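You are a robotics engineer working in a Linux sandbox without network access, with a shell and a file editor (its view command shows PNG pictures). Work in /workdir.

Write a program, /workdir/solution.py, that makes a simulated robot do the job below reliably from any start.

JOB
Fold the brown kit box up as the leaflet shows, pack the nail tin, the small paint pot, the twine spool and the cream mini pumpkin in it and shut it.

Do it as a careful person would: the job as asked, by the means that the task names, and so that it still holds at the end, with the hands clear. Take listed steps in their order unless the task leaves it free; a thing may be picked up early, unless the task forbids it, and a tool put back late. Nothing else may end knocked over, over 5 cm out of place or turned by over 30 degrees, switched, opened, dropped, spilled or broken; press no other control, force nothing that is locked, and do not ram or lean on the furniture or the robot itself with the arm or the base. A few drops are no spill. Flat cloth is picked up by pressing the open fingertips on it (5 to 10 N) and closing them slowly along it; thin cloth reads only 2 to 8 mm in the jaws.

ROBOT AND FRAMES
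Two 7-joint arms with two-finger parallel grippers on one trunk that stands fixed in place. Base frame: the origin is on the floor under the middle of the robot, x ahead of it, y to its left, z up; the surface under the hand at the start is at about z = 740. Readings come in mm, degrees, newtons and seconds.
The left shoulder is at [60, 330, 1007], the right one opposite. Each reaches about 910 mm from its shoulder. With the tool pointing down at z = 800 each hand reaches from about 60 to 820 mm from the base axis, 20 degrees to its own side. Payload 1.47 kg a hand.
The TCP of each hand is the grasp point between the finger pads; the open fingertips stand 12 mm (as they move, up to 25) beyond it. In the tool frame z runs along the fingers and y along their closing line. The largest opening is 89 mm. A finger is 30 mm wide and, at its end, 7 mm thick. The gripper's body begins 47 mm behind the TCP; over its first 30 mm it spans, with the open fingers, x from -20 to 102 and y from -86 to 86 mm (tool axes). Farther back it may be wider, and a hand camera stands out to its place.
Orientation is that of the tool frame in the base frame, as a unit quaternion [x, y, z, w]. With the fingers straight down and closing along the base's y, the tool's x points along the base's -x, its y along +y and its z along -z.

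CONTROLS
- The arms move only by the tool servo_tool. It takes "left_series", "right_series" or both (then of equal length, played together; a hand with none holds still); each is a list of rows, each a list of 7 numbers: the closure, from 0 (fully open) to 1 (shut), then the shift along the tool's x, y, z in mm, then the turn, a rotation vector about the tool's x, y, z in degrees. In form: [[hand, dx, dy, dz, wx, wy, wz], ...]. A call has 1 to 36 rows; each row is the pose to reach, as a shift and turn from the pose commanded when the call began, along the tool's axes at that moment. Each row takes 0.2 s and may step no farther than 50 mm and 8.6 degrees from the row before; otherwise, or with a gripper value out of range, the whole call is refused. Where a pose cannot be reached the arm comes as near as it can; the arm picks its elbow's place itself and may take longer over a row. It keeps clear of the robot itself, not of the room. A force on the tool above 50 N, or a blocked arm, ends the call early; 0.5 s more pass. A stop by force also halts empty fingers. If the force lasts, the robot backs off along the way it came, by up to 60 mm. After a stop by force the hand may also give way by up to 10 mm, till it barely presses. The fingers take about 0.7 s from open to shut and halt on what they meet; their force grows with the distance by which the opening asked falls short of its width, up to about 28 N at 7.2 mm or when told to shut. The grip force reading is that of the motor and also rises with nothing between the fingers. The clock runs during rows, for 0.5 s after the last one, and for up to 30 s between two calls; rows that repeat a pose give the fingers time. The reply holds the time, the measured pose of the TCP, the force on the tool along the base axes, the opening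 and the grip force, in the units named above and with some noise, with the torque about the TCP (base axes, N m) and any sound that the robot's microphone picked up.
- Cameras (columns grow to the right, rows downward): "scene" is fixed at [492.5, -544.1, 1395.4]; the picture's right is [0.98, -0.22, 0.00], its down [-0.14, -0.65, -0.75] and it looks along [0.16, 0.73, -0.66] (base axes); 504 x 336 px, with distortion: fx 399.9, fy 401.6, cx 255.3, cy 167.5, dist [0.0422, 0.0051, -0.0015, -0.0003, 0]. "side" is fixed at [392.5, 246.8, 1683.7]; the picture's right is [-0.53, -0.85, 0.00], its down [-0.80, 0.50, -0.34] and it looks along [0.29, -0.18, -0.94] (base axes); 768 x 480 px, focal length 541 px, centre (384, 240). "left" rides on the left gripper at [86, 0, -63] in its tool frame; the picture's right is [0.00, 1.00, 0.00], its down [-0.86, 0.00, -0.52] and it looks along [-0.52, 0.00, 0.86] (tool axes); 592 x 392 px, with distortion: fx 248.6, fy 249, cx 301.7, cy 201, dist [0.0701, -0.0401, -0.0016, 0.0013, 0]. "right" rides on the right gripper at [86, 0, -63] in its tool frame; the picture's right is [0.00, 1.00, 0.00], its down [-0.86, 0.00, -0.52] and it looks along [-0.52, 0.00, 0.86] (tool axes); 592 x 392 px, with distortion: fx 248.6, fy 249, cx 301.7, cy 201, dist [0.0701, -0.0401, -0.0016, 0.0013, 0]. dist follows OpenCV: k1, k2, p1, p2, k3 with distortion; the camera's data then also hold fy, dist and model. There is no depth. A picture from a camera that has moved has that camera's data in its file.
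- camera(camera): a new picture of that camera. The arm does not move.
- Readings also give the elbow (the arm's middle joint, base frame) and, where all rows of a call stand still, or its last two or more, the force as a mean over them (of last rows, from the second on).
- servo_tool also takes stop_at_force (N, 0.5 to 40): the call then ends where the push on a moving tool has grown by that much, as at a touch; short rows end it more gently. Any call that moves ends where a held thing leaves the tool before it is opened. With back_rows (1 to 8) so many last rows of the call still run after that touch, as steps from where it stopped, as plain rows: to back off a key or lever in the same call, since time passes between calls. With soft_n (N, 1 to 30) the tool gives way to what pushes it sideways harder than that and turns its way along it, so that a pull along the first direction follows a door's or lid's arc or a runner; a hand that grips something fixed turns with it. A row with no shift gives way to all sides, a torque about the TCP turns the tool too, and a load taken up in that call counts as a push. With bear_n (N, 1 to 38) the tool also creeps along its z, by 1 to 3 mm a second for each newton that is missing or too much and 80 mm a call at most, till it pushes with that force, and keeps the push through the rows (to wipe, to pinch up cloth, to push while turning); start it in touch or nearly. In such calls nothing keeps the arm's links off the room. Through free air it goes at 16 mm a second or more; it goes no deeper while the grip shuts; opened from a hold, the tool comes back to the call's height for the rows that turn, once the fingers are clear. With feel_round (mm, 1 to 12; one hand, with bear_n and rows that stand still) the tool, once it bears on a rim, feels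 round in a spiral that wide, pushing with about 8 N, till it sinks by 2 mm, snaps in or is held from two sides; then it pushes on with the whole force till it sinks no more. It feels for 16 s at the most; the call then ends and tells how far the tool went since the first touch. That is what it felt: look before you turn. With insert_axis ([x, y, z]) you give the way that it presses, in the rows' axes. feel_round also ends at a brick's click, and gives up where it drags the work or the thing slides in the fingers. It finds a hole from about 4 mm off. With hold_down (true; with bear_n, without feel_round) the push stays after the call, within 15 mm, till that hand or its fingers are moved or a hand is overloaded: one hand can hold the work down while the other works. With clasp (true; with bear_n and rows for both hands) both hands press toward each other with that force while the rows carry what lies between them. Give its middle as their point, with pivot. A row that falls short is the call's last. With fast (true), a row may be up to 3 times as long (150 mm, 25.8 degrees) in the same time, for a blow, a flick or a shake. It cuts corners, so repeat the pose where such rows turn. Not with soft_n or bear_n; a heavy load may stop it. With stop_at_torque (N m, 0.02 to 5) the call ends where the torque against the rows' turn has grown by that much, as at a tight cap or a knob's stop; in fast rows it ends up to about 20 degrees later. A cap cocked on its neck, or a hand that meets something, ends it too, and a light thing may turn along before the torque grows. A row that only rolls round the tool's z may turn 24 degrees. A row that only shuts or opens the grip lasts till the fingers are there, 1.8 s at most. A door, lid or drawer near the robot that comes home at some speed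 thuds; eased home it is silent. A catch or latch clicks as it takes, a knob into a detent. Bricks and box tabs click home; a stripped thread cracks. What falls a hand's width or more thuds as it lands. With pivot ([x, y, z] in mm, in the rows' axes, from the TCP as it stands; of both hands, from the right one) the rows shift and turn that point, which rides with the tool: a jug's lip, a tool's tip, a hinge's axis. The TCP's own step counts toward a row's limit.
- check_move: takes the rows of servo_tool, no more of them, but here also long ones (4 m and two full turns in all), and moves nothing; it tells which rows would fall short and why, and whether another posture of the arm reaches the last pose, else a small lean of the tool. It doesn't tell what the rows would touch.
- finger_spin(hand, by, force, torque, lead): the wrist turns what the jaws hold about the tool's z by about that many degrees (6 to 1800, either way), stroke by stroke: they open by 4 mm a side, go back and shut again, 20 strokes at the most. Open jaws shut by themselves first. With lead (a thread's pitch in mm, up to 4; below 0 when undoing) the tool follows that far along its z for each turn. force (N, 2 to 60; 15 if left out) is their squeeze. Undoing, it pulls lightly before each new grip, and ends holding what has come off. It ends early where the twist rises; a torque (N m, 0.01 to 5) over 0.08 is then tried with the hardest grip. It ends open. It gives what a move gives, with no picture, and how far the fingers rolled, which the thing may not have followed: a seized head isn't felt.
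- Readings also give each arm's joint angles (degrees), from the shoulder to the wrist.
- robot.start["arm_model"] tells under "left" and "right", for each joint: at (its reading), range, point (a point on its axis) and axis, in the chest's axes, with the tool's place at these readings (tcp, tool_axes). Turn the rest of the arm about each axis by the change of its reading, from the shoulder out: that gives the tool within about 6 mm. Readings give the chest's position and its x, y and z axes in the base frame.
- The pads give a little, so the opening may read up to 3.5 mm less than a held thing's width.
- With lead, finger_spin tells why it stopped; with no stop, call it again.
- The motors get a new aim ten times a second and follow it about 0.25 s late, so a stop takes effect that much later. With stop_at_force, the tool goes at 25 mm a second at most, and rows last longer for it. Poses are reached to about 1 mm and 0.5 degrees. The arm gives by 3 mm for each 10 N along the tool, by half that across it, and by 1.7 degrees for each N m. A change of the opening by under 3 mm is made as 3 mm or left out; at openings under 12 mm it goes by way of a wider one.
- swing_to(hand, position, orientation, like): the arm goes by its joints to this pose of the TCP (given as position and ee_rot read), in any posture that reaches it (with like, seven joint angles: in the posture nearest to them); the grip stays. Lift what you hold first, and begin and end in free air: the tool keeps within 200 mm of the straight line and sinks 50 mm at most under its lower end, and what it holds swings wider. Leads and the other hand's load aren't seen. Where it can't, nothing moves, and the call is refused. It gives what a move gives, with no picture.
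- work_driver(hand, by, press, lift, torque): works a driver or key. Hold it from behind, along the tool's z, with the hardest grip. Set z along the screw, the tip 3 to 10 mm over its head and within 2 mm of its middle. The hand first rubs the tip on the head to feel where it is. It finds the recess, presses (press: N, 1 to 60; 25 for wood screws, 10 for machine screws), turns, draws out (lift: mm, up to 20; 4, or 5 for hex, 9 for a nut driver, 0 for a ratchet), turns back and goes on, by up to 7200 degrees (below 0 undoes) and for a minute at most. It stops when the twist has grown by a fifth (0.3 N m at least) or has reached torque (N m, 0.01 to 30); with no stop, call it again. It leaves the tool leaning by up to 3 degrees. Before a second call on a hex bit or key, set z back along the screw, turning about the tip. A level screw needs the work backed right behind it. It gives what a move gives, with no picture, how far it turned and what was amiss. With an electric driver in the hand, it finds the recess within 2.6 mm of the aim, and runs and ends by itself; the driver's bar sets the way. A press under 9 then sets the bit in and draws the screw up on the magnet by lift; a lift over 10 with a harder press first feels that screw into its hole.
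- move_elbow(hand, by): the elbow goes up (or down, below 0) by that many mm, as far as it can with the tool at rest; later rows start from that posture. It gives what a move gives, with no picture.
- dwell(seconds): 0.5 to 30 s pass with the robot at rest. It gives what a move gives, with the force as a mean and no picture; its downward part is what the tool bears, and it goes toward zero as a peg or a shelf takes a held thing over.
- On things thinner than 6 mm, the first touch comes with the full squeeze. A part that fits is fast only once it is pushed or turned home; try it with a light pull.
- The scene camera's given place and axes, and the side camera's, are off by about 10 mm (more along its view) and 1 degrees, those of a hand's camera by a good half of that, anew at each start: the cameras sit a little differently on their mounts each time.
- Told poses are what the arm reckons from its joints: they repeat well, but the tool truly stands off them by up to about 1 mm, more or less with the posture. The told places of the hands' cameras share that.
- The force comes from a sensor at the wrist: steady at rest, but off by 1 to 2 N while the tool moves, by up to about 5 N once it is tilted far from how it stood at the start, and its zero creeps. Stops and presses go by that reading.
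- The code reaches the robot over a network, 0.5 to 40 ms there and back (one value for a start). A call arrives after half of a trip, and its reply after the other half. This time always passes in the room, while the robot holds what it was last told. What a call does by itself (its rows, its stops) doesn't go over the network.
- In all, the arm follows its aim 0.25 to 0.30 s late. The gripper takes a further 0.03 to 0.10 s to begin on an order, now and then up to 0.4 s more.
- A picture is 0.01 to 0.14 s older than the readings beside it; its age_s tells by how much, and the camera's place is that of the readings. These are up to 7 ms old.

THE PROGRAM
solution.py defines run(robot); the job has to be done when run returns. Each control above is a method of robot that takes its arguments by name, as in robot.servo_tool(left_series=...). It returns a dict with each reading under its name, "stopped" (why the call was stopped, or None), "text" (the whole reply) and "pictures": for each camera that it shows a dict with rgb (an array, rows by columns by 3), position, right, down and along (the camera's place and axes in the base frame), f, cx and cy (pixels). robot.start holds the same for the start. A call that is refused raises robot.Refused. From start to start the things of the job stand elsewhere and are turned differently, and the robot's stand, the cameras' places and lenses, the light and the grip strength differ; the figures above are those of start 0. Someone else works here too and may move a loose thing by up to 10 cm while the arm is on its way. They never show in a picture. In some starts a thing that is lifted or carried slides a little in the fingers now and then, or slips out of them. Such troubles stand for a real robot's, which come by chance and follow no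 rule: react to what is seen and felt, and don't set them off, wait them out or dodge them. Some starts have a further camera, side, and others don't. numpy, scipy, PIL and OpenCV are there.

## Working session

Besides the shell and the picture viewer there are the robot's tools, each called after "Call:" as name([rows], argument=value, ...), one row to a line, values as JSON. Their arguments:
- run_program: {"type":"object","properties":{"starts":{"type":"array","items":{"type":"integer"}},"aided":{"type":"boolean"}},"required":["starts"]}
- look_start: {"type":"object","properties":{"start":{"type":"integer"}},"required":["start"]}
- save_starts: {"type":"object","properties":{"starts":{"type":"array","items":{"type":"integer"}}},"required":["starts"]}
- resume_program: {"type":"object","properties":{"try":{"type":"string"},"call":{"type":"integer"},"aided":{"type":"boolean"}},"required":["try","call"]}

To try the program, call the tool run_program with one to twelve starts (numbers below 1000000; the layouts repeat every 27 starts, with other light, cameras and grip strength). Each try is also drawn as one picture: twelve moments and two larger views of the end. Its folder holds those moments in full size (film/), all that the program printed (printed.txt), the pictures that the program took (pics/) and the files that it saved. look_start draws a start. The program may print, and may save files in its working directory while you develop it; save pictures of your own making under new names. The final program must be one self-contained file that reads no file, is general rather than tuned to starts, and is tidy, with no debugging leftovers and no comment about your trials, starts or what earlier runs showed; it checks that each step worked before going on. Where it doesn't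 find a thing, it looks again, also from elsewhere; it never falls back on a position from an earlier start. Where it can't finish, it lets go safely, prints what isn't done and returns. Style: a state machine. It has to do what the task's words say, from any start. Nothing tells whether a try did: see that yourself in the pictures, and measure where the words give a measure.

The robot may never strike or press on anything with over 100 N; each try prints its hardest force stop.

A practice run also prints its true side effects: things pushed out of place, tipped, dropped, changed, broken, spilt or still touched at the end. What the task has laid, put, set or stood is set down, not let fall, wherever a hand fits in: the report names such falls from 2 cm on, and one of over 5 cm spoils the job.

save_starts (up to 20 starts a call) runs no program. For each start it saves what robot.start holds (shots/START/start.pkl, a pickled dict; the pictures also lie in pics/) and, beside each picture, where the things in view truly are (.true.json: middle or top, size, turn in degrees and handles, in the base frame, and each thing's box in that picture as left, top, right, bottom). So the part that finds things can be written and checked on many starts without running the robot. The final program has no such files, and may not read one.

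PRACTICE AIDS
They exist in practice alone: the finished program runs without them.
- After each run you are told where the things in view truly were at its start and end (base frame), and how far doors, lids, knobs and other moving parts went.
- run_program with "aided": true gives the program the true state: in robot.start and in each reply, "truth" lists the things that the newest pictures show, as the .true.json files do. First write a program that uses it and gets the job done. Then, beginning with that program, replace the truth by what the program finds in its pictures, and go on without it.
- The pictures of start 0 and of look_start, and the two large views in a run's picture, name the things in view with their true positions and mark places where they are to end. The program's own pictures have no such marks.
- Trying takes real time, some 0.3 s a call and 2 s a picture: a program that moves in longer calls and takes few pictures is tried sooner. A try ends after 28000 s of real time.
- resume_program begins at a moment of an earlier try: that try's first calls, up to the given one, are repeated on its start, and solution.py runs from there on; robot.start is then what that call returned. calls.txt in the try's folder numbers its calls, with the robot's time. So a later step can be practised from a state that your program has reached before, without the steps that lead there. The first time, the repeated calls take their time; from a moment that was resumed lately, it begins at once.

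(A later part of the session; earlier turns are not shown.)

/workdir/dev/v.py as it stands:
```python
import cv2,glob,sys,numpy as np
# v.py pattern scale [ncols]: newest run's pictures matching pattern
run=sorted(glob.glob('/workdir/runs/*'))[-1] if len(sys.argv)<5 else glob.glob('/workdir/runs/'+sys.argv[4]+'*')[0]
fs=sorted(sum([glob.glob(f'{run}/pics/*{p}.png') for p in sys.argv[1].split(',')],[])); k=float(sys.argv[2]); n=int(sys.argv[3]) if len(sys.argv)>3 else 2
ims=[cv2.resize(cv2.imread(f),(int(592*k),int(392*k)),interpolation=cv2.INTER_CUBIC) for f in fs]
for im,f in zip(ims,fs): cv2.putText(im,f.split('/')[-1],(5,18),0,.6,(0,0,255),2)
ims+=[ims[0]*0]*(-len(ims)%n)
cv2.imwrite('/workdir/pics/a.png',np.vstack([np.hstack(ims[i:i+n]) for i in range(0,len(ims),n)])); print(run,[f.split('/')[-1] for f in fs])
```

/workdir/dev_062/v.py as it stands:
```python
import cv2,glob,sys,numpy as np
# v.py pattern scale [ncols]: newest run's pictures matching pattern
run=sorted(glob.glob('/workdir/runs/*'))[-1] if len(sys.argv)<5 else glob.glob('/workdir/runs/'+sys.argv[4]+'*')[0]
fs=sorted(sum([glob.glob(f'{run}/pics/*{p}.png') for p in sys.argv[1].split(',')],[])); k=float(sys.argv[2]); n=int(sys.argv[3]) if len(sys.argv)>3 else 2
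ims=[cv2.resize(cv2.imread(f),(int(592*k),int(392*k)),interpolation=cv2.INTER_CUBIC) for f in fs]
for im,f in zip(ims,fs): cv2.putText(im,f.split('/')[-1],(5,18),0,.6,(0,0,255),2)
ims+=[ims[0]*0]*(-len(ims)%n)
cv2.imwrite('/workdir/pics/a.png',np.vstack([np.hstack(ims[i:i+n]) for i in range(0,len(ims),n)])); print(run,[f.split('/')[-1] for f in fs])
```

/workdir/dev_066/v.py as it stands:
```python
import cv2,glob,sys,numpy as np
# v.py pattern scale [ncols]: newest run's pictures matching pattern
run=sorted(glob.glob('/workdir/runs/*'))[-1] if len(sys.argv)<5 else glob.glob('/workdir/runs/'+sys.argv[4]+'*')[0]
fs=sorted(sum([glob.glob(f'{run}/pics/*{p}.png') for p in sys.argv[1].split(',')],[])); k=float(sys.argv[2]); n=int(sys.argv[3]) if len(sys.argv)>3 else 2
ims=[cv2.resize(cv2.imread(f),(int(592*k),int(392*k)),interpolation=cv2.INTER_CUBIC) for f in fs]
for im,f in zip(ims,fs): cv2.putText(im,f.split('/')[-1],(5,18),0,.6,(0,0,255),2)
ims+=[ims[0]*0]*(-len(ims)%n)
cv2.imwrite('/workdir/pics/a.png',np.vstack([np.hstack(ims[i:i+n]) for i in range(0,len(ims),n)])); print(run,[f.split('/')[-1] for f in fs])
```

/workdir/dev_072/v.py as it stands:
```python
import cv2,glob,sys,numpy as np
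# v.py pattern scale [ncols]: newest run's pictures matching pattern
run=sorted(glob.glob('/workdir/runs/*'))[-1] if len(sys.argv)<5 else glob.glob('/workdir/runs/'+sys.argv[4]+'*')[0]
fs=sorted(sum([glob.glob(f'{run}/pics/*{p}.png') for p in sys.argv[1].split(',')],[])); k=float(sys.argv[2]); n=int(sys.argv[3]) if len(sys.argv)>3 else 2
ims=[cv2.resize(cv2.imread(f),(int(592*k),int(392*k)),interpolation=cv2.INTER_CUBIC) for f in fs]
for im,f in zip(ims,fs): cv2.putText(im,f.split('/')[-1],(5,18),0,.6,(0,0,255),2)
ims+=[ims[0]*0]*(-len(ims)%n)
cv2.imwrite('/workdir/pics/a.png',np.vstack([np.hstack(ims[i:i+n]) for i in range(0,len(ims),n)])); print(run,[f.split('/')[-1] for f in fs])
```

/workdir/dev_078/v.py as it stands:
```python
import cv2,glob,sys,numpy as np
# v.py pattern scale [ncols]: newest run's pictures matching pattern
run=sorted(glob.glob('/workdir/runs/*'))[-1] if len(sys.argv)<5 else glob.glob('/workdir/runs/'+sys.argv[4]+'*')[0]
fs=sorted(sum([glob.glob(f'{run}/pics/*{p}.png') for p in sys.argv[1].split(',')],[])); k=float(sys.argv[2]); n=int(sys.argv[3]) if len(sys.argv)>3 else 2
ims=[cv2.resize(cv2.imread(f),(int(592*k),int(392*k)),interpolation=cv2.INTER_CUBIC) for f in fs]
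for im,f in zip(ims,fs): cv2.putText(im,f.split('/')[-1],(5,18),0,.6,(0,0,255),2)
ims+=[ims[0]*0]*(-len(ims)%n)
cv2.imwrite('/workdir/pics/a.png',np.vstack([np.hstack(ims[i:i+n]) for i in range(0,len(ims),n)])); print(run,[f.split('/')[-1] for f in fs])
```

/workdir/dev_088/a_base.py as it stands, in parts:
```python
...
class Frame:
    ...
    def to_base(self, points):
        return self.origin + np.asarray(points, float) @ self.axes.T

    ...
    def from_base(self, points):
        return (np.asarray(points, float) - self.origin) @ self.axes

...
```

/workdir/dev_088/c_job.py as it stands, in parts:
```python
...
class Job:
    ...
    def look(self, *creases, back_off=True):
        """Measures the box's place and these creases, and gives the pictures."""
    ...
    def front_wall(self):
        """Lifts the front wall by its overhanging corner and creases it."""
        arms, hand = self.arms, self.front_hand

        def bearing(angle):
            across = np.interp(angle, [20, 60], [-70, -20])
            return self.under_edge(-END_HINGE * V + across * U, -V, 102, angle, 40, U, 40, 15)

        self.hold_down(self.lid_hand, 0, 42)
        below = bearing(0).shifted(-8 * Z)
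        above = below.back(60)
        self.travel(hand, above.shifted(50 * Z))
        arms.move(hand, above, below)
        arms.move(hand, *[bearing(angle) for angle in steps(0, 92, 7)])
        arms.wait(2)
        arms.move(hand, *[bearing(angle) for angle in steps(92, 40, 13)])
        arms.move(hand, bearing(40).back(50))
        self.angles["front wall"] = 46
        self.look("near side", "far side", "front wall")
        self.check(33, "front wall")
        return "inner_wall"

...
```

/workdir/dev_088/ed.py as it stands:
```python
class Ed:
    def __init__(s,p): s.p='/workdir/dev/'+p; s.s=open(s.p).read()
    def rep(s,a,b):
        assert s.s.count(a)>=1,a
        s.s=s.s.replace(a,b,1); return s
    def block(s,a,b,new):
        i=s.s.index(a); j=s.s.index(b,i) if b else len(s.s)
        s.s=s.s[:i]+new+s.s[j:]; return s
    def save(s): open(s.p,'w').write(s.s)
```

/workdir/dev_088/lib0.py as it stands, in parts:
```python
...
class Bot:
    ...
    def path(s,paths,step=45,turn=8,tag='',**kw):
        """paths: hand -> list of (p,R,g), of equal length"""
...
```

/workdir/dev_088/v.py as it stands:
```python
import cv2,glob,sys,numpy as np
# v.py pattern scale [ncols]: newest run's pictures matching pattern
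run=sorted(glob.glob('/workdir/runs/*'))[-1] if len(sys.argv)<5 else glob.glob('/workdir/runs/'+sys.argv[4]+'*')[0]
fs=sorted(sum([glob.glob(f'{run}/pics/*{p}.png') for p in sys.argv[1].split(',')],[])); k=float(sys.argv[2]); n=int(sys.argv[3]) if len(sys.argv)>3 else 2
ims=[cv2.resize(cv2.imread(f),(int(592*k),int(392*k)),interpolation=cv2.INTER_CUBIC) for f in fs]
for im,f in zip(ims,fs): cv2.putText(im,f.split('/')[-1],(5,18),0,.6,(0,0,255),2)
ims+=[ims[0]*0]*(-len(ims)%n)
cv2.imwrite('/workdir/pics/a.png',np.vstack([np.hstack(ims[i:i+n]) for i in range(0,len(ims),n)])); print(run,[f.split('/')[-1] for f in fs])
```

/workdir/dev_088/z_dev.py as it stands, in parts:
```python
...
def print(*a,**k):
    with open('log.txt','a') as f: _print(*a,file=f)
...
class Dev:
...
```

View /workdir/pics/a.png

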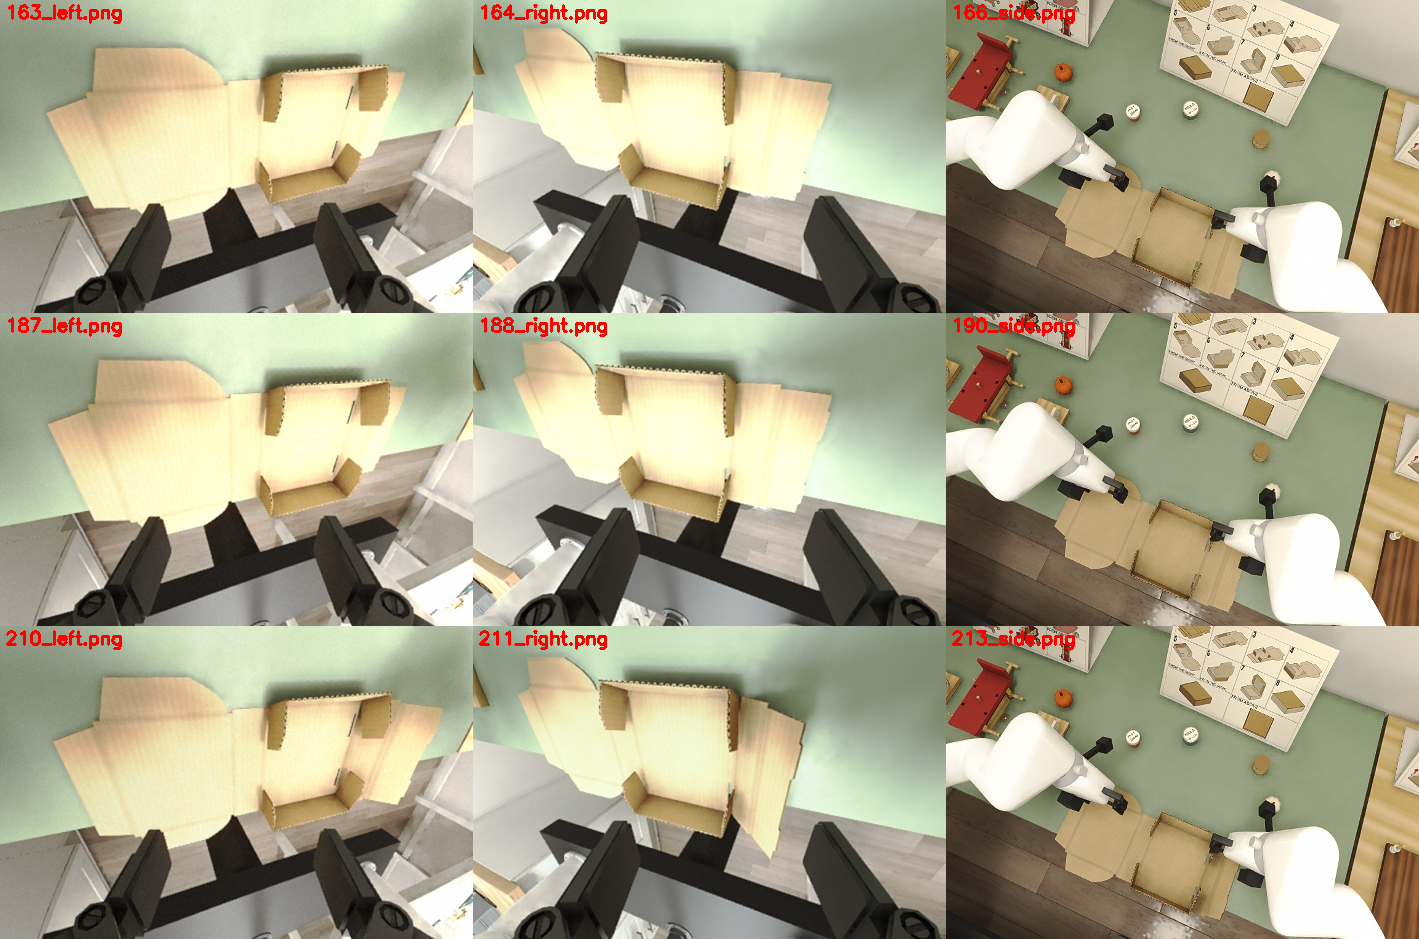

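```bash
cd /workdir; cat dev/z_dev.py | head -120; cat dev/mk.sh; echo "Dev.SNAPS=False" | dev/mk.sh
```

```text
# ---------------------------------------------------------------- dev harness
import pickle, sys
np.set_printoptions(precision=1, suppress=True, linewidth=200)
SHORT={'near side':'sN','far side':'sF','near front ear':'feN','far front ear':'feF','near back ear':'beN','far back ear':'beF','front wall':'front','wall top':'top','inner wall':'inner','back wall':'back','lid':'lid','near wing':'wN','far wing':'wF','flap':'flap'}
_print=print
def print(*a,**k):
    with open('log.txt','a') as f: _print(*a,file=f)
class Spy:
    """robot proxy: keeps the truth and the pictures"""
    def __init__(s,robot): s.r=robot; s.start=robot.start; s.Refused=robot.Refused; s.th={}; s.pics=[]; s.t=0; s.n=0; s.take(robot.start); s.dev=None
    def take(s,rep):
        s.t=rep.get('time',s.t); t=rep.get('truth')
        if t:
            if isinstance(t,dict): t=t.get('things',t)
            for x in t: s.th[x['name'].replace('brown kit box','').strip() or 'box']=dict(x,seen=s.t)
        for c,p in (rep.get('pictures') or {}).items(): s.pics.append((c,p))
    def __getattr__(s,name):
        def call(**kw):
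            s.n+=1
            try: rep=getattr(s.r,name)(**kw)
            except s.Refused as e: print('!! refused',name,str(e)[:200]); raise
            s.take(rep)
            ex=[l[:200] for l in rep['text'].split('\n') if name!='camera' and not l.startswith(('left_','right_','time','chest')) and 'joints allow' not in l and 'stops so far' not in l and 'as was asked' not in l and 'hardest press' not in l]
            f=sys._getframe(1)
            while f.f_code.co_name in ('move_both','move','jaws','wait','swing','travel','pinch'): f=f.f_back
            if ex: print(f'!! {s.t:.0f} {f.f_code.co_name}:{f.f_lineno}',' / '.join(ex))
            if name!='camera' and s.dev and s.dev.job.box:
                s.dev.job.arms.reading=rep
                open('moves.txt','a').write(f'{s.n} {f.f_code.co_name}:{f.f_lineno} {name[:5]} '+s.dev.state()+'\n')
            return rep
        return call
class Dev:
    def __init__(s,job,truth=False):
        s.job=job; s.spy=job.robot; s.spy.dev=s; job.dev=s; s.k=0; s.use=truth; s.prior=None; s.aided=bool(s.spy.th); s.snaps=True
        for h in HANDS:
            if job.arms.aim[h].width<2.5: job.arms.aim[h].width=0.
    def true(s):
        th=s.spy.th; b=th['box']; yaw=b['yaw']; m=1 if cosd(yaw)>0 else -1
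        f=Frame(b['centre'][0],b['centre'][1],(yaw if m>0 else yaw%360-180),m); ang={}; fresh=[]
        for n,x in th.items():
            if 'now' in x:
                n=n.replace('lid wing','wing').replace('lid flap','flap').replace('left','near' if m>0 else 'far').replace('right','far' if m>0 else 'near')
                if n in SHORT:
                    ang[n]=x['now']
                    if x['seen']>s.spy.t-.3: fresh.append(n)
        return f,ang,fresh
    def line(s):
        f,ang,fresh=s.true(); B=s.job.box
        return f"d{B.from_base(f.origin)[:2]} {f.heading-B.heading:.1f} t{s.spy.th['box'].get('tilt','')} "+' '.join(f"{SHORT[n]}={ang[n]:.0f}" for n in SHORT if n in fresh and abs(ang[n])>.5)
    def angles(s,tag,*cams):
        if not (s.aided and s.snaps): return
        for c in cams or ('side' if 'side' in s.job.eyes.cameras else 'scene',): s.spy.camera(camera=c)
        print(f'  {s.spy.t:.0f}s #{s.spy.n} {tag}:',s.line())
    def before(s,creases): s.prior=(vars(s.job.box).copy(),dict(s.job.angles),creases)
    def compare(s,tag,met):
        j=s.job; s.k+=1
        cr=s.prior[2] if s.prior else ()
        print(f'{s.spy.t:.0f}s #{s.spy.n} {tag}{s.k} {j.box.origin[:2]} {j.box.heading:.1f} met{np.round(np.array(met)*100).astype(int)}',' '.join(f'{SHORT[n]}={j.angles[n]:.0f}' for n in cr),'| '+s.line() if s.aided else '', f'edge {j.eyes.edge.origin[0]:.1f} {j.eyes.edge.heading:.2f}' if tag=='survey' else '')
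        T=s.true() if s.aided else None
        pickle.dump(dict(tag=tag,call=s.spy.n,pics=s.spy.pics[-(8 if tag=='survey' else 2+len(j.fixed_cameras)):],prior=s.prior,errors=j.eyes.errors,balance=j.eyes.balance,edge=vars(j.eyes.edge),box=vars(j.box),angles=j.angles,fixed=j.fixed_cameras,things=j.things,packed=j.packed,true=T and (vars(T[0]),T[1]),th=s.spy.th),open(f'look{s.k:02d}.pkl','wb'))
        if s.use and s.aided and tag!='survey':
            f,ang,_=T
            if np.linalg.norm(f.origin-j.box.origin)>3 or abs(f.heading-j.box.heading)>1.5: j.box=f; print('  (truth used)')
            for n in cr:
                if n in ang and abs(ang[n]-j.angles[n])>4: j.angles[n]=ang[n]
    NOSIDE=False; FIRST='survey'; STOP=(); STATE=None; TRUTH=False; HOOK=None; SNAPS=True
    @classmethod
    def wrap(c,robot):
        if c.NOSIDE: robot.start['pictures'].pop('side',None)
        j=Job(Spy(robot)); d=c(j,truth=c.TRUTH); d.snaps=c.SNAPS
        if c.STATE: d.restore(c.STATE)
        if c.HOOK: c.HOOK(j)
        return j,c.FIRST
    def next(s,state):
        if state in s.STOP: return 'done'
        return state
    def confirm(s,views,box,crease,others):
        j=s.job; S=lambda a:j.eyes.support(views,box,{**j.angles,crease:a}); s.k+=1
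        m={a:S(a) for a in others}; w=max(m,key=m.get)
        s.note(f"confirm {SHORT[crease]} {j.angles[crease]:.0f} vs {w}: {S(j.angles[crease])-m[w]:.0f}"+(f" true {s.true()[1].get(crease)}" if s.aided else ''))
        T=s.true() if s.aided else None
        pickle.dump(dict(tag='confirm',pics=s.spy.pics[-len(views):],errors=j.eyes.errors,balance=j.eyes.balance,edge=vars(j.eyes.edge),box=vars(box),angles=j.angles,crease=crease,others=others,true=T and (vars(T[0]),T[1])),open(f'conf{s.k:02d}.pkl','wb'))
    def note(s,t): print(f'  {s.spy.t:.0f}s #{s.spy.n} {t}')
    def things(s,views=None):
        j=s.job; s.k+=1; s.findpics=s.spy.pics[-4:]
        s.note('things '+' '.join(f"{n[-5:]}{p.round()}:{DBG[n]:.2f}"+(f" e{np.linalg.norm(p-s.spy.th[n]['centre'][:2]):.1f}" if n in s.spy.th else '') for n,p in j.things.items()))
        if views: pickle.dump(dict(pics=s.spy.pics[-4:],errors=j.eyes.errors,balance=j.eyes.balance,box=vars(j.box),th=s.spy.th,found=j.things,packed=j.packed),open(f'find{s.k:02d}.pkl','wb'))
    CHEAT=False
    def dump(s,tag,n,pics,**kw):
        j=s.job; s.k+=1
        pickle.dump(dict(pics=pics,errors=j.eyes.errors,balance=j.eyes.balance,box=vars(j.box),angles=j.angles,th=s.spy.th,name=n,dropped=j.astray,others=j.others(n),**kw),open(f'{tag}{s.k:02d}.pkl','wb'))
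    def fallen(s,n,rough,f,merit):
        j=s.job; t=s.spy.th.get(n)
        s.note(f"above {n[-5:]} {rough.score:.2f}>{f.score:.2f}/{merit:.2f} uv{j.box.from_base((*f.place,0))[:2].round()} L{f.level:.0f} t{f.tilt} b{f.bearing}"+(f" | e{np.linalg.norm(f.place-t['centre'][:2]):.1f} foot{t['foot_top_z'][0]-740:.0f} t{t['tilt']} y{(t['yaw']+90)%180:.0f}" if t else ''))
        s.dump('above',n,s.findpics+s.spy.pics[-1:],place=rough.place)
    def repacked(s,falls):
        for n,f in zip(s.job.packed,falls):
            t=s.spy.th.get(n); e=t and np.linalg.norm(f.place-t['centre'][:2]); m=np.linalg.norm(f.place-s.job.packed[n])
            if m>8 or (e or 0)>5: s.note(f"inbox {n[-5:]} {f.score:.2f} moved {m:.0f} e{e and round(e)}")
    def plans(s,plans):
        if set(plans)&set(s.job.fallen): s.note('plans '+' '.join(f"{n[-5:]}:{g and (g.hand[0],*np.round(g[2:]).astype(int).tolist())}" for n,g in plans.items() if n in s.job.fallen))
    def aimed(s,n,place,seen):
        t=s.spy.th.get(n); j=s.job; s.k+=1
        if n not in seen or np.linalg.norm(seen[n]-place)>3.5 or DBG[n]<.4 or (t and np.linalg.norm(seen[n]-t['centre'][:2])>3.5):
            s.note(f"aim {n} was {place} seen {seen.get(n)} {DBG[n]:.2f} true {t and t['centre']}")
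            pickle.dump(dict(pics=s.spy.pics[-1:],errors=j.eyes.errors,balance=j.eyes.balance,box=vars(j.box),th=s.spy.th,place=place,name=n),open(f'aim{s.k:02d}.pkl','wb'))
    def packed(s,n,spot):
        j=s.job
        if s.aided and s.snaps: s.spy.camera(camera=j.grasp.hand)
        t=s.spy.th.get(n); s.note(f"packed {n} {j.grasp.hand} {np.round(j.grasp[2:]).astype(int)} at{spot[:2]} "+(f"off {j.box.from_base(t['centre'])[:2]-j.box.from_base((*j.packed[n],0))[:2]} z{t['foot_top_z']} t{t['tilt']}" if t else ''))
    def probe(s,tag):
        j=s.job; e=j.eyes; vs=[e.view(c) for c in (*HANDS,*j.fixed_cameras)]; s.k+=1
        b,a,met=e.fit(vs,j.box,j.angles,('lid',))
        s.note(f"probe {tag} {j.box.from_base(b.origin)[:2]} {b.heading-j.box.heading:.1f} lid={a['lid']:.0f} met{np.round(np.array(met)*100).astype(int)} "+(s.line() if s.aided else ''))
        T=s.true() if s.aided else None
        pickle.dump(dict(tag=tag,pics=s.spy.pics[-len(vs):],errors=e.errors,balance=e.balance,edge=vars(e.edge),box=vars(j.box),angles=j.angles,true=T and (vars(T[0]),T[1])),open(f'probe{s.k:02d}.pkl','wb'))
    def state(s):
        a=s.job.arms; B=s.job.box; o=f"{a.reading['time']:.1f}"
        for n,h in (('F',s.job.front_hand),('L',s.job.lid_hand)):
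#!/bin/bash
# usage: dev/mk.sh < test run
cd /workdir; cat dev/a_base.py $(ls dev/b_*.py 2>/dev/null) dev/c_job.py dev/z_dev.py > solution.py; cat >> solution.py; python3 -c "import ast;ast.parse(open('/workdir/solution.py').read())"
```

Call:
run_program(starts=[120], aided=true)

```text
start 120: the program ran to its end; ended at 594 s after 351 calls; force stops 0; side effects: none; picture: runs/089_start120/film.png
truly, at the start (base frame, mm): brown kit box middle [594.0, -2.0, 741.0], turned 21.0 degrees; nail tin middle [836.0, 32.0, 753.0], turned -34.0 degrees; brown kit box inside top [594.0, 0.0, 743.0], turned 21.0 degrees; small paint pot middle [761.0, 181.0, 757.0], turned 152.0 degrees; twine spool middle [831.0, -187.0, 757.0], turned 125.0 degrees; cream mini pumpkin middle [738.0, -250.0, 758.0], turned -85.0 degrees; brown kit box left front ear middle [529.0, -142.0, 741.0], turned to -0.0 degrees (shut 90.0, open 0.0); brown kit box left lid wing middle [426.0, 158.0, 741.0], turned to 0.0 degrees (shut 90.0, open 0.0); brown kit box inner wall middle [651.0, -151.0, 741.0], turned to 0.0 degrees (shut 90.0, open 0.0); brown kit box wall top middle [642.0, -126.0, 741.0], turned to -0.0 degrees (shut 90.0, open 0.0); brown kit box lid middle [521.0, 191.0, 741.0], turned to -0.0 degrees (shut 90.0, open 0.0); brown kit box lid flap middle [486.0, 281.0, 741.0], turned to 0.0 degrees (shut 90.0, open 0.0); brown kit box front wall middle [632.0, -101.0, 741.0], turned to -0.0 degrees (shut 90.0, open 0.0); brown kit box left back ear middle [453.0, 57.0, 741.0], turned to 0.0 degrees (shut 90.0, open 0.0); brown kit box back wall middle [556.0, 97.0, 741.0], turned to -0.0 degrees (shut 90.0, open 0.0); brown kit box right lid wing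 middle [613.0, 230.0, 741.0], turned to 0.0 degrees (shut 90.0, open 0.0)
truly, at the end (base frame, mm): brown kit box inside top [507.0, -65.0, 743.0], turned 2.0 degrees; brown kit box wall top middle [509.0, -145.0, 790.0], turned to 81.6 degrees (shut 90.0, open 0.0); brown kit box front wall middle [509.0, -148.0, 766.0], turned to 89.5 degrees (shut 90.0, open 0.0); brown kit box inner wall middle [509.0, -141.0, 767.0], turned to 97.5 degrees (shut 90.0, open 0.0); brown kit box lid flap middle [509.0, -138.0, 767.0], turned to 90.0 degrees (shut 90.0, open 0.0); brown kit box lid middle [507.0, -62.0, 788.0], turned to 90.4 degrees (shut 90.0, open 0.0); brown kit box back wall middle [504.0, 15.0, 766.0], turned to 90.6 degrees (shut 90.0, open 0.0); brown kit box right lid wing middle [589.0, -63.0, 770.0], turned to 87.7 degrees (shut 90.0, open 0.0); brown kit box right side middle [593.0, -64.0, 766.0], turned to 89.4 degrees (shut 90.0, open 0.0); brown kit box left lid wing middle [424.0, -67.0, 770.0], turned to 87.8 degrees (shut 90.0, open 0.0); brown kit box left side middle [420.0, -69.0, 766.0], turned to 89.8 degrees (shut 90.0, open 0.0); stake side middle [635.0, 400.0, 769.0], turned -90.0 degrees; wheel rack middle [635.0, 430.0, 748.0], turned -90.0 degrees; large wheel middle [577.0, 460.0, 775.0], turned 180.0 degrees; small wheel middle [687.0, 460.0, 769.0], turned 0.0 degrees; wagon pumpkin middle [795.0, 430.0, 766.0], turned -90.0 degrees
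truly, parts that move: brown kit box left front ear turns from 90 (shut) to 0 (open) degrees: -0 at the start, -5.2 to 146.7 on the way, 89.6 at the end; brown kit box left lid wing turns from 90 (shut) to 0 (open) degrees: 0 at the start, -0.2 to 127.4 on the way, 87.8 at the end; brown kit box inner wall turns from 90 (shut) to 0 (open) degrees: 0 at the start, 0 to 111.5 on the way, 97.5 at the end; brown kit box wall top turns from 90 (shut) to 0 (open) degrees: -0 at the start, -0 to 83.9 on the way, 81.6 at the end; brown kit box lid turns from 90 (shut) to 0 (open) degrees: -0 at the start, -2.4 to 90.4 on the way, 90.4 at the end; brown kit box lid flap turns from 90 (shut) to 0 (open) degrees: 0 at the start, -1.4 to 139.5 on the way, 90 at the end; brown kit box front wall turns from 90 (shut) to 0 (open) degrees: -0 at the start, -0 to 90.3 on the way, 89.5 at the end; brown kit box left back ear turns from 90 (shut) to 0 (open) degrees: 0 at the start, -5.2 to 165 on the way, 94.2 at the end
```

```bash
cd /workdir; cp dev/fallback_088.py solution.py; grep -n "look\|survey\|Trouble" runs/089_start120/log.txt | head -12 | cut -c1-200; grep "front_wall" runs/089_start120/moves.txt | cut -c1-220; sed -n 120,140p dev/z_dev.py
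```

```text
1:16s #8 survey1 [596.   -1.2] 21.2 met[93 93 85 91 81 91 40 75]  | d[-2.2  0. ] -0.2 t0  edge 446.8 0.38
3:38s #22 look3 [539.5 -61.4] 2.9 met[27 41 64 75]  | d[-1.5  0.5] 0.1 t0  
4:68s #38 look4 [540.4 -61.2] 3.1 met[50 60 59 74] sN=80 | d[-1.4  0.3] -0.1 t0 feN=-1 beN=-1 
5:105s #61 look5 [492.8 -63. ] 0.9 met[44 52 35 72] sN=80 sF=75 | d[-1.8 -0. ] 0.1 t0 sF=75 feN=-1 feF=-1 beF=-1 
6:160s #93 look6 [493.6 -63.4] 0.7 met[50 52 54 66] sN=80 sF=75 | d[-1.6  0.4] -0.7 t0 sF=75 feN=84 feF=83 beF=-1 
9:213s #123 look9 [493.3 -63.1] 1.1 met[51 52 51 65] sN=80 sF=74 | d[-1.3  0.1] -0.1 t0 sF=73 feN=84 feF=83 beF=83 
12:239s #139 look12 [493.9 -63.2] 1.2 met[47 54 50 68] sN=79 sF=74 front=48 | d[-1.9  0.3] -0.2 t0 sF=73 feN=84 feF=83 beF=83 front=45 top=1 inner=1 
13:254s #151 look13 [495.9 -63.4] 0.8 met[42 57 66 63] sN=92 sF=95 front=47 | d[-1.9  0.4] 0.2 t0 sN=92 sF=92 feN=88 feF=88 beN=72 beF=70 top=1 inner=1 
15:295s #174 look14 [496.5 -62.7] 1.5 met[43 49 39 66]  | d[-2.5 -0.3] -0.5 t0 sF=89 feN=90 feF=90 beN=69 beF=70 front=89 top=84 inner=95 
16:340s #196 look15 [496.1 -62.3] 2.1 met[40 33 12 61] back=32 | d[-3.1  0.5] -0.1 t0 sN=89 sF=89 feF=90 beN=94 beF=99 front=90 top=84 inner=97 back=33 flap=-1 
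17:342s #202 look16 [509.7 -64.1] 0.9 met[42 39 15 60] back=32 | d[-2.7  0.1] -0.9 t0 sN=89 sF=89 feF=90 beN=94 beF=99 front=90 top=84 inner=97 back=33 flap=-1 
18:382s #222 look17 [509.7 -64.4] 1.1 met[47 39 22 60] back=30 | d[-2.7  0.5] -0.1 t0 sN=89 sF=89 feF=90 beN=94 beF=99 front=90 top=83 inner=97 back=31 flap=-1 
128 front_wall:1065 servo 223.7 |F [ -69.3 -196.8   88.6] F[-0.  -0.7  0. ] w40.3 q[-62   1  50 143  47  57 -46] |L [-0.4 42.3  3.7] F[-1.1  0.3 22.5] w0.0 q[-15  40  47 126  -2  11  24]
129 front_wall:1066 servo 226.3 |F [ -69.6 -157.8   -6.9] F[ 0.2 -0.7 -0.1] w40.3 q[-54  25  51 145  43  31 -46] |L [-0.4 42.3  3.7] F[-0.9  0.4 22.6] w0.0 q[-15  40  47 126  -2  11  24]
130 front_wall:1067 servo 229.8 |F [-19.1 -64.4 101.5] F[ 0.9 -2.1  0. ] w40.3 q[-51  12  62 136  47  41 -28] |L [-0.3 42.4  3.7] F[-0.6  0.  22.2] w0.0 q[-15  40  47 126  -2  11  24]
131 front_wall:1068 dwell 232.4 |F [-19.5 -64.5 101.3] F[ 0.5 -1.9  0.3] w40.3 q[-51  12  62 136  47  41 -28] |L [-0.3 42.4  3.7] F[-0.8  0.4 22.5] w0.0 q[-15  40  47 126  -2  11  24]
132 front_wall:1069 servo 234.2 |F [ -44.5 -135.7   66.7] F[ 0.1 -0.4 -0.5] w40.3 q[-58  12  58 141  46  44 -39] |L [-0.3 42.4  3.7] F[-0.9  0.7 22.7] w0.0 q[-15  40  47 126  -2  11  24]
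133 front_wall:1070 servo 235.2 |F [ -44.1 -167.5  105.5] F[ 0.1 -0.6 -0.1] w40.3 q[-62   3  56 139  47  56 -40] |L [-0.3 42.4  3.7] F[-1.5  1.3 23.7] w0.0 q[-15  40  47 126  -2  11  24]
        for n,h in (('F',s.job.front_hand),('L',s.job.lid_hand)):
            m=a.measured(h); o+=f" |{n} {B.from_base(m.position+m.axes[:,2]*fingertip(m.width))} F{a.force(h)@B.axes} w{m.width:.1f} q{np.array(a.reading[h+'_joint angles']).round().astype(int)}"
        return o
    def restore(s,path):
        d=pickle.loads(path); j=s.job
        def fr(v): return Frame(*v['origin'][:2],v['heading'],v['mirror'])
        j.box=fr(d['box']); j.angles=d['angles']; j.eyes.errors=d['errors']; j.eyes.balance=d['balance']; j.eyes.edge=fr(d['edge']); j.fixed_cameras=d['fixed']; j.eyes.cameras=list(d['errors']); j.things=d.get('things') or {}; j.packed=d.get('packed') or {}
```

```bash
cd /workdir; for r in runs/087_start*; do echo $r; grep "^[0-9]*s #[0-9]* look" $r/log.txt | sed -n 5p | cut -c1-130; grep "front_wall" $r/moves.txt | sed -n 2,4p | cut -c1-110; done
```

```text
runs/087_start109
213s #124 look9 [440.5  19.2] -1.1 met[52 57 86 65] sN=77 sF=76 | d[0.5 0.8] 0.1 t0 sF=75 feN=83 feF=83 beF=83 
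131 front_wall:1066 servo 224.4 |F [ -69.7 -158.7   -7.8] F[0.4 0.3 0.1] w40.0 q[-10  11  25 153  82  34 -62] 
132 front_wall:1067 servo 228.0 |F [-20.4 -65.1 101. ] F[ 1.1 -1.1 -0.6] w40.0 q[ -4   0  30 143  68  38 -30] 
133 front_wall:1068 dwell 230.5 |F [-20.8 -65.4 101.1] F[ 1.1 -1.1  0.3] w40.0 q[ -4   0  30 143  68  38 -30] 
runs/087_start110
215s #122 look9 [437.8  72.3] -0.7 met[70 46 53 68] sN=80 sF=75 | d[0.2 0.3] 0.7 t0 sF=74 feN=84 feF=83 beF=84 
130 front_wall:1066 servo 227.2 |F [ -68.8 -157.    -7.6] F[-0.  -0.2  0. ] w40.3 q[  4  10  -8 152  67  46 -6
131 front_wall:1067 servo 230.8 |F [-19.2 -64.4 101.1] F[ 0.5 -1.1  0.6] w40.3 q[ 11  -4  -1 146  59  47 -37] 
132 front_wall:1068 dwell 233.3 |F [-19.6 -64.2 101.1] F[-0.8 -1.2 -0.3] w40.7 q[ 11  -4  -1 146  59  47 -36] 
runs/087_start111
214s #122 look9 [439.5 -63.4] -0.6 met[61 55 85 78] sN=77 sF=76 | d[0.5 0.4] 0.6 t0 sF=75 feN=83 feF=83 beF=83 
129 front_wall:1066 servo 226.5 |F [ -69.8 -158.7   -6.7] F[-0.1 -0.4 -0.2] w40.0 q[  1   9  -4 154  69  44 -6
130 front_wall:1067 servo 230.0 |F [-19.6 -65.8 101.6] F[-0.4 -2.   1.2] w40.0 q[  8  -4   4 146  61  46 -35] 
131 front_wall:1068 dwell 232.6 |F [-19.7 -66.1 101.3] F[ 0.3 -1.9  0.9] w40.0 q[  8  -4   4 146  61  46 -35] 
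runs/087_start112
207s #122 look9 [437.5  70.8] -0.9 met[78 49 65 58] sN=79 sF=75 | d[0.6 0.7] -0.1 t0 sF=75 feN=83 feF=83 beF=83 
129 front_wall:1066 servo 219.0 |F [ -70.3 -157.8   -7.1] F[-0.1  0.2  0.2] w40.0 q[  2  10  -6 152  67  46 -6
130 front_wall:1067 servo 222.6 |F [-20.1 -64.6 101.5] F[ 0.6 -1.1  0.8] w40.0 q[  9  -4   1 146  59  48 -36] 
131 front_wall:1068 dwell 225.1 |F [-20.2 -64.3 101.1] F[ 0.6 -1.1 -0.3] w40.0 q[  9  -4   1 146  59  48 -36] 
runs/087_start113
165s #102 look7 [488.7  69.3] 0.1 met[77 48 49 65] sN=78 sF=76 | d[0.3 1.3] -0.1 t0 sF=75 feN=84 feF=83 beF=-1 
140 front_wall:1066 servo 229.6 |F [ -69.1 -158.3   -7.6] F[0.3 0.5 1.5] w39.6 q[-82  51  66 148 -20  24  -1] 
141 front_wall:1067 servo 233.2 |F [-18.5 -65.  101. ] F[ 1.  -1.1  1.3] w40.0 q[-75  46  84 141 -11  30  14] 
142 front_wall:1068 dwell 235.7 |F [-18.6 -65.  101. ] F[ 1.  -0.8  1.6] w40.0 q[-75  46  84 141 -11  30  14] 
runs/087_start114
218s #122 look9 [439.1  76.6] 0.6 met[74 40 65 71] sN=78 sF=76 | d[-0.1  0.6] 0.4 t0 sF=75 feN=84 feF=83 beF=83 
129 front_wall:1066 servo 230.4 |F [ -70.9 -160.3   -6.1] F[ 0.7 -1.2  0.1] w40.5 q[  1   9  -6 154  66  45 -6
130 front_wall:1067 servo 233.9 |F [-20.8 -65.8 102.4] F[ 1.4 -2.3  0.6] w40.8 q[  8  -5   1 147  59  47 -36] 
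131 front_wall:1068 dwell 236.5 |F [-20.8 -66.  102.5] F[ 1.1 -2.1  1.3] w40.5 q[  8  -5   1 147  59  47 -36] 
runs/087_start115
216s #125 look9 [439.4  57.1] -0.4 met[70 53 77 57] sN=80 sF=75 | d[-0.4 -0.9] 0.4 t0 sF=74 feN=83 feF=83 beF=83 
131 front_wall:1066 servo 227.8 |F [ -70.3 -158.3   -7.2] F[0.6 0.9 0.8] w40.0 q[ -4  10   2 153  68  43 -64] 
132 front_wall:1067 servo 231.3 |F [-19.4 -64.4 101.1] F[ 1.2 -0.6  1. ] w40.0 q[  4  -3   9 146  61  46 -35] 
133 front_wall:1068 dwell 233.8 |F [-19.4 -64.9 101. ] F[ 0.9 -0.4  1.6] w40.0 q[  4  -3   9 146  61  46 -35] 
runs/087_start116
172s #108 look7 [437.1 -64.1] -0.7 met[83 61 94 70] sN=76 sF=75 | d[0.9 1.1] -0.3 t0 sF=75 feN=83 feF=83 beF=-1 
143 front_wall:1066 servo 233.4 |F [ -70.5 -157.9   -7.3] F[0.1 0.3 0.1] w40.0 q[  4   9  -7 154  70  45 -65] 
144 front_wall:1067 servo 236.9 |F [-20.5 -64.8 101.2] F[ 1.1 -1.2  0.2] w40.5 q[ 11  -4   1 147  61  46 -35] 
145 front_wall:1068 dwell 239.4 |F [-20.5 -65.1 101.2] F[ 1.  -1.1  0.6] w40.5 q[ 11  -4   0 147  61  46 -35] 
runs/087_start117
188s #113 look7 [438.3  74.8] 1.7 met[70 45 76 75] sN=72 sF=76 | d[-0.3  0.8] -0.7 t0 sF=75 feN=83 feF=83 beF=-1 
148 front_wall:1066 servo 251.7 |F [ -70.9 -157.    -5.8] F[-0.3 -0.4  0.2] w40.3 q[ 52  16 -57 154  76  56 -6
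149 front_wall:1067 servo 255.3 |F [-20.  -64.5 102.3] F[-1.  -1.7  1.4] w40.3 q[ 63  -8 -52 149  54  41 -32] 
150 front_wall:1068 dwell 257.8 |F [-20.1 -64.8 102.1] F[-0.1 -1.4  1. ] w40.3 q[ 63  -8 -52 149  54  41 -32] 
runs/087_start118
207s #123 look9 [440.9  71.7] 1.1 met[72 42 34 66] sN=79 sF=76 | d[0.1 0.7] -0.1 t0 sF=76 feN=84 feF=83 beF=83 
132 front_wall:1066 servo 221.3 |F [ -69.9 -156.9   -6.9] F[ 1.4 -0.5  0.6] w40.1 q[  1   9  -6 153  69  45 -6
133 front_wall:1067 servo 224.8 |F [-19.8 -63.7 102.1] F[ 1.4 -2.2  1.1] w40.1 q[  9  -4   2 147  61  47 -36] 
134 front_wall:1068 dwell 227.4 |F [-19.9 -64.2 102.1] F[ 1.9 -2.1  1.6] w40.1 q[  9  -4   2 147  61  47 -36] 
```

```bash
cd /workdir; cat > solution.py <<'E'
import numpy as np
from scipy.spatial.transform import Rotation
def run(robot):
    r=robot.start
    for h in ("right",):
        R=Rotation.from_quat(r[h+"_ee_rot"]).as_matrix(); w=r[h+"_gripper_width"]
        tip=np.array(r[h+"_position"])+R[:,2]*(np.sqrt(55**2-(w/2-9)**2)-29.9)
        print(h,np.round(tip,1),"F",r[h+"_force"],"w",w,np.round(R.T,2).tolist(),r[h+"_joint angles"])
    for c in ("right","scene","side"):
        p=robot.camera(camera=c)
        for x in p.get("truth") or []:
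            if x["name"] in ("brown kit box","brown kit box inner wall"): print(c,x["name"],x["centre"],x.get("yaw"),x.get("tilt"))
E
```

```text
(no output)
```

Call:
resume_program(try="088_start120", call=129, aided=true)

```text
start 120: the program ran to its end; ended at 227 s after 3 calls; force stops 0; side effects: kit box is still touched; kit box inner is still touched; picture: runs/090_start120/film.png
truly, at the start (base frame, mm): brown kit box middle [594.0, -2.0, 741.0], turned 21.0 degrees; nail tin middle [836.0, 32.0, 753.0], turned -34.0 degrees; brown kit box inside top [594.0, 0.0, 743.0], turned 21.0 degrees; small paint pot middle [761.0, 181.0, 757.0], turned 152.0 degrees; twine spool middle [831.0, -187.0, 757.0], turned 125.0 degrees; cream mini pumpkin middle [738.0, -250.0, 758.0], turned -85.0 degrees; brown kit box left front ear middle [529.0, -142.0, 741.0], turned to -0.0 degrees (shut 90.0, open 0.0); brown kit box left lid wing middle [426.0, 158.0, 741.0], turned to 0.0 degrees (shut 90.0, open 0.0); brown kit box inner wall middle [651.0, -151.0, 741.0], turned to 0.0 degrees (shut 90.0, open 0.0); brown kit box wall top middle [642.0, -126.0, 741.0], turned to -0.0 degrees (shut 90.0, open 0.0); brown kit box lid middle [521.0, 191.0, 741.0], turned to -0.0 degrees (shut 90.0, open 0.0); brown kit box lid flap middle [486.0, 281.0, 741.0], turned to 0.0 degrees (shut 90.0, open 0.0); brown kit box front wall middle [632.0, -101.0, 741.0], turned to -0.0 degrees (shut 90.0, open 0.0); brown kit box left back ear middle [453.0, 57.0, 741.0], turned to 0.0 degrees (shut 90.0, open 0.0); brown kit box back wall middle [556.0, 97.0, 741.0], turned to -0.0 degrees (shut 90.0, open 0.0); brown kit box right lid wing middle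 [613.0, 230.0, 741.0], turned to 0.0 degrees (shut 90.0, open 0.0)
truly, at the end (base frame, mm): brown kit box middle [495.0, -60.0, 741.0], turned 1.0 degrees; nail tin middle [836.0, 32.0, 753.0], turned -34.0 degrees; brown kit box inside top [495.0, -58.0, 743.0], turned 1.0 degrees; small paint pot middle [761.0, 181.0, 757.0], turned 152.0 degrees; twine spool middle [831.0, -187.0, 757.0], turned 125.0 degrees; cream mini pumpkin middle [738.0, -250.0, 758.0], turned -85.0 degrees; brown kit box back wall middle [494.0, 46.0, 741.0], turned to 0.0 degrees (shut 90.0, open 0.0); brown kit box inner wall middle [497.0, -220.0, 744.0], turned to 3.4 degrees (shut 90.0, open 0.0); brown kit box left back ear middle [429.0, 21.0, 771.0], turned to 82.9 degrees (shut 90.0, open 0.0); brown kit box right back ear middle [562.0, 22.0, 772.0], turned to 83.4 degrees (shut 90.0, open 0.0); brown kit box wall top middle [497.0, -193.0, 742.0], turned to 2.5 degrees (shut 90.0, open 0.0); brown kit box front wall middle [496.0, -165.0, 741.0], turned to -0.0 degrees (shut 90.0, open 0.0); brown kit box left side middle [404.0, -61.0, 765.0], turned to 78.0 degrees (shut 90.0, open 0.0); brown kit box left front ear middle [433.0, -142.0, 771.0], turned to 83.3 degrees (shut 90.0, open 0.0); brown kit box right side middle [588.0, -59.0, 765.0], turned to 74.5 degrees (shut 90.0, open 0.0); brown kit box right front ear middle [561.0, -141.0, 772.0], turned to 82.9 degrees (shut 90.0, open 0.0)
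truly, parts that move: brown kit box left front ear turns from 90 (shut) to 0 (open) degrees: -0 at the start, -1.5 to 146.3 on the way, 83.3 at the end; brown kit box left lid wing turns from 90 (shut) to 0 (open) degrees: 0 at the start, 0 to 0 on the way, 0 at the end; brown kit box inner wall turns from 90 (shut) to 0 (open) degrees: 0 at the start, 0 to 3.4 on the way, 3.4 at the end; brown kit box wall top turns from 90 (shut) to 0 (open) degrees: -0 at the start, -0 to 2.5 on the way, 2.5 at the end; brown kit box lid turns from 90 (shut) to 0 (open) degrees: -0 at the start, -0 to 0.1 on the way, -0 at the end; brown kit box lid flap turns from 90 (shut) to 0 (open) degrees: 0 at the start, 0 to 0 on the way, 0 at the end; brown kit box front wall turns from 90 (shut) to 0 (open) degrees: -0 at the start, -0 to 0.6 on the way, -0 at the end; brown kit box left back ear turns from 90 (shut) to 0 (open) degrees: 0 at the start, -1.5 to 145.5 on the way, 82.9 at the end
right [ 433.8 -232.9  733.4] F [-1.2, -13.6, 0.1] w 44.8 [[1.0, 0.01, 0.0], [0.01, -0.77, -0.63], [-0.0, 0.63, -0.77]] [-79.2, 48.5, 65.4, 145.8, -14.2, 24.9, -4.9]
right brown kit box [495.0, -60.0, 741.0] 1.0 0
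right brown kit box inner wall [497.0, -220.0, 744.0] None None
scene brown kit box [495.0, -60.0, 741.0] 1.0 0
scene brown kit box inner wall [497.0, -220.0, 744.0] None None
side brown kit box [495.0, -60.0, 741.0] 1.0 0
side brown kit box inner wall [497.0, -220.0, 744.0] None None
```

```bash
cd /workdir; cp dev/fallback_088.py solution.py; ls runs | tail -2; ls runs/$(ls runs | tail -1)/pics | grep png | tail -5
```

```text
089_start120
090_start120
160_right.png
161_scene.png
162_side.png
```

```bash
cd /workdir; ls runs/090_start120/pics | grep png | tr '\n' ' '; python3 dev/v.py 160_right,161_scene,162_side 1.3 2 090_start120; cat runs/090_start120/calls.txt | tail -8
```

```text
160_right.png 161_scene.png 162_side.png /workdir/runs/090_start120 ['160_right.png', '161_scene.png', '162_side.png']
125 220.5 s servo_tool
126 221.7 s servo_tool
127 222.5 s servo_tool
128 224.7 s servo_tool
129 227.0 s servo_tool
130 227.1 s camera
131 227.1 s camera
132 227.1 s camera
```

View /workdir/pics/a.png

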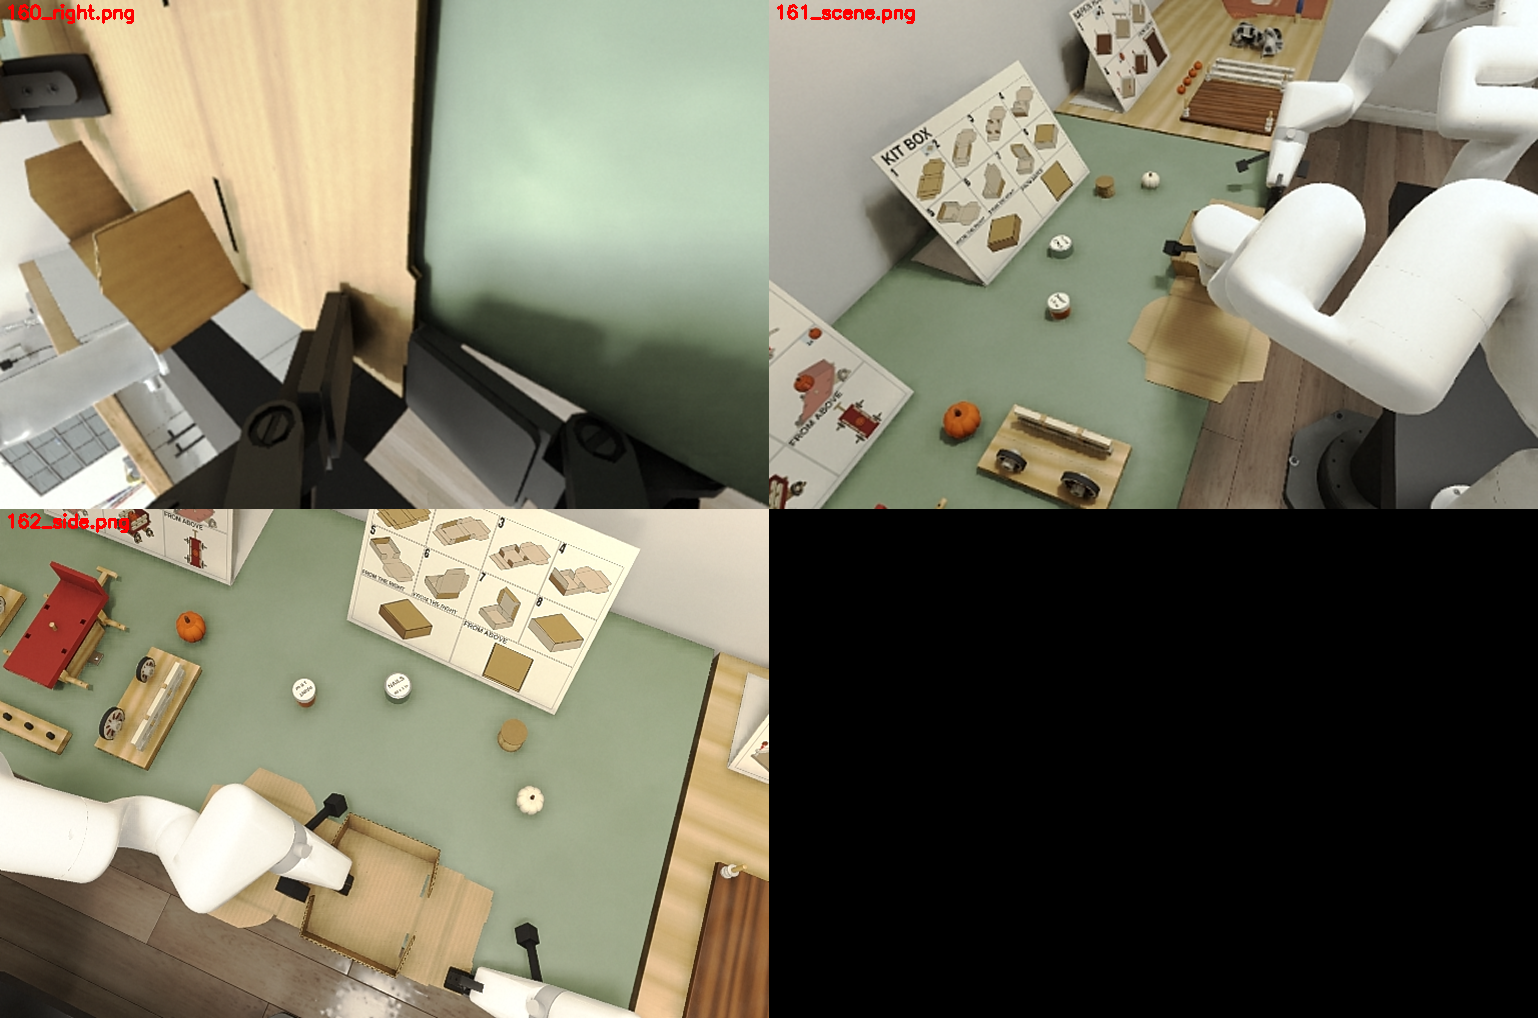

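```bash
cd /workdir; python3 - <<'E'
import sys; sys.path.insert(0,'dev')
from ed import Ed
e=Ed('c_job.py')
e.rep('''        """Lifts the front wall by its overhanging corner and creases it."""
        arms, hand = self.arms, self.front_hand

        def bearing(angle):
            across = np.interp(angle, [20, 60], [-70, -20])
''','''        """Lifts the front wall by its overhanging corner, with the finger clear of the table's edge, and creases it."""
        arms, hand = self.arms, self.front_hand
        on_table = self.eyes.edge.from_base(self.box.to_base(-175 * V))[0]
        corner = -np.clip(on_table + 27 + 4 * self.failures["front_wall"], 70, 86)

        def bearing(angle):
            across = np.interp(angle, [20, 60], [corner, -20])
''')
e.save()
E
cat dev/state.py; (python3 dev/state.py 089_start120 123; cat <<'E'
Dev.SNAPS=False
Dev.FIRST='front_wall'
Dev.STOP=('back_wall',)
Dev.HOOK=lambda j: j.look("near side","far side",back_off=False)
E
) | dev/mk.sh
```

```text
# state.py RUNDIR_GLOB CALL -> prints a python literal with the state at the last look before CALL
import sys,glob,pickle
d=glob.glob(f'/workdir/runs/{sys.argv[1]}')[0]; c=int(sys.argv[2])
best=None
for f in sorted(glob.glob(d+'/look*.pkl')):
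    x=pickle.load(open(f,'rb'))
    if x['call']<=c: best=x
print('Dev.STATE='+repr(pickle.dumps({k:best.get(k) for k in ('box','angles','errors','balance','edge','fixed','things','packed')})))
```

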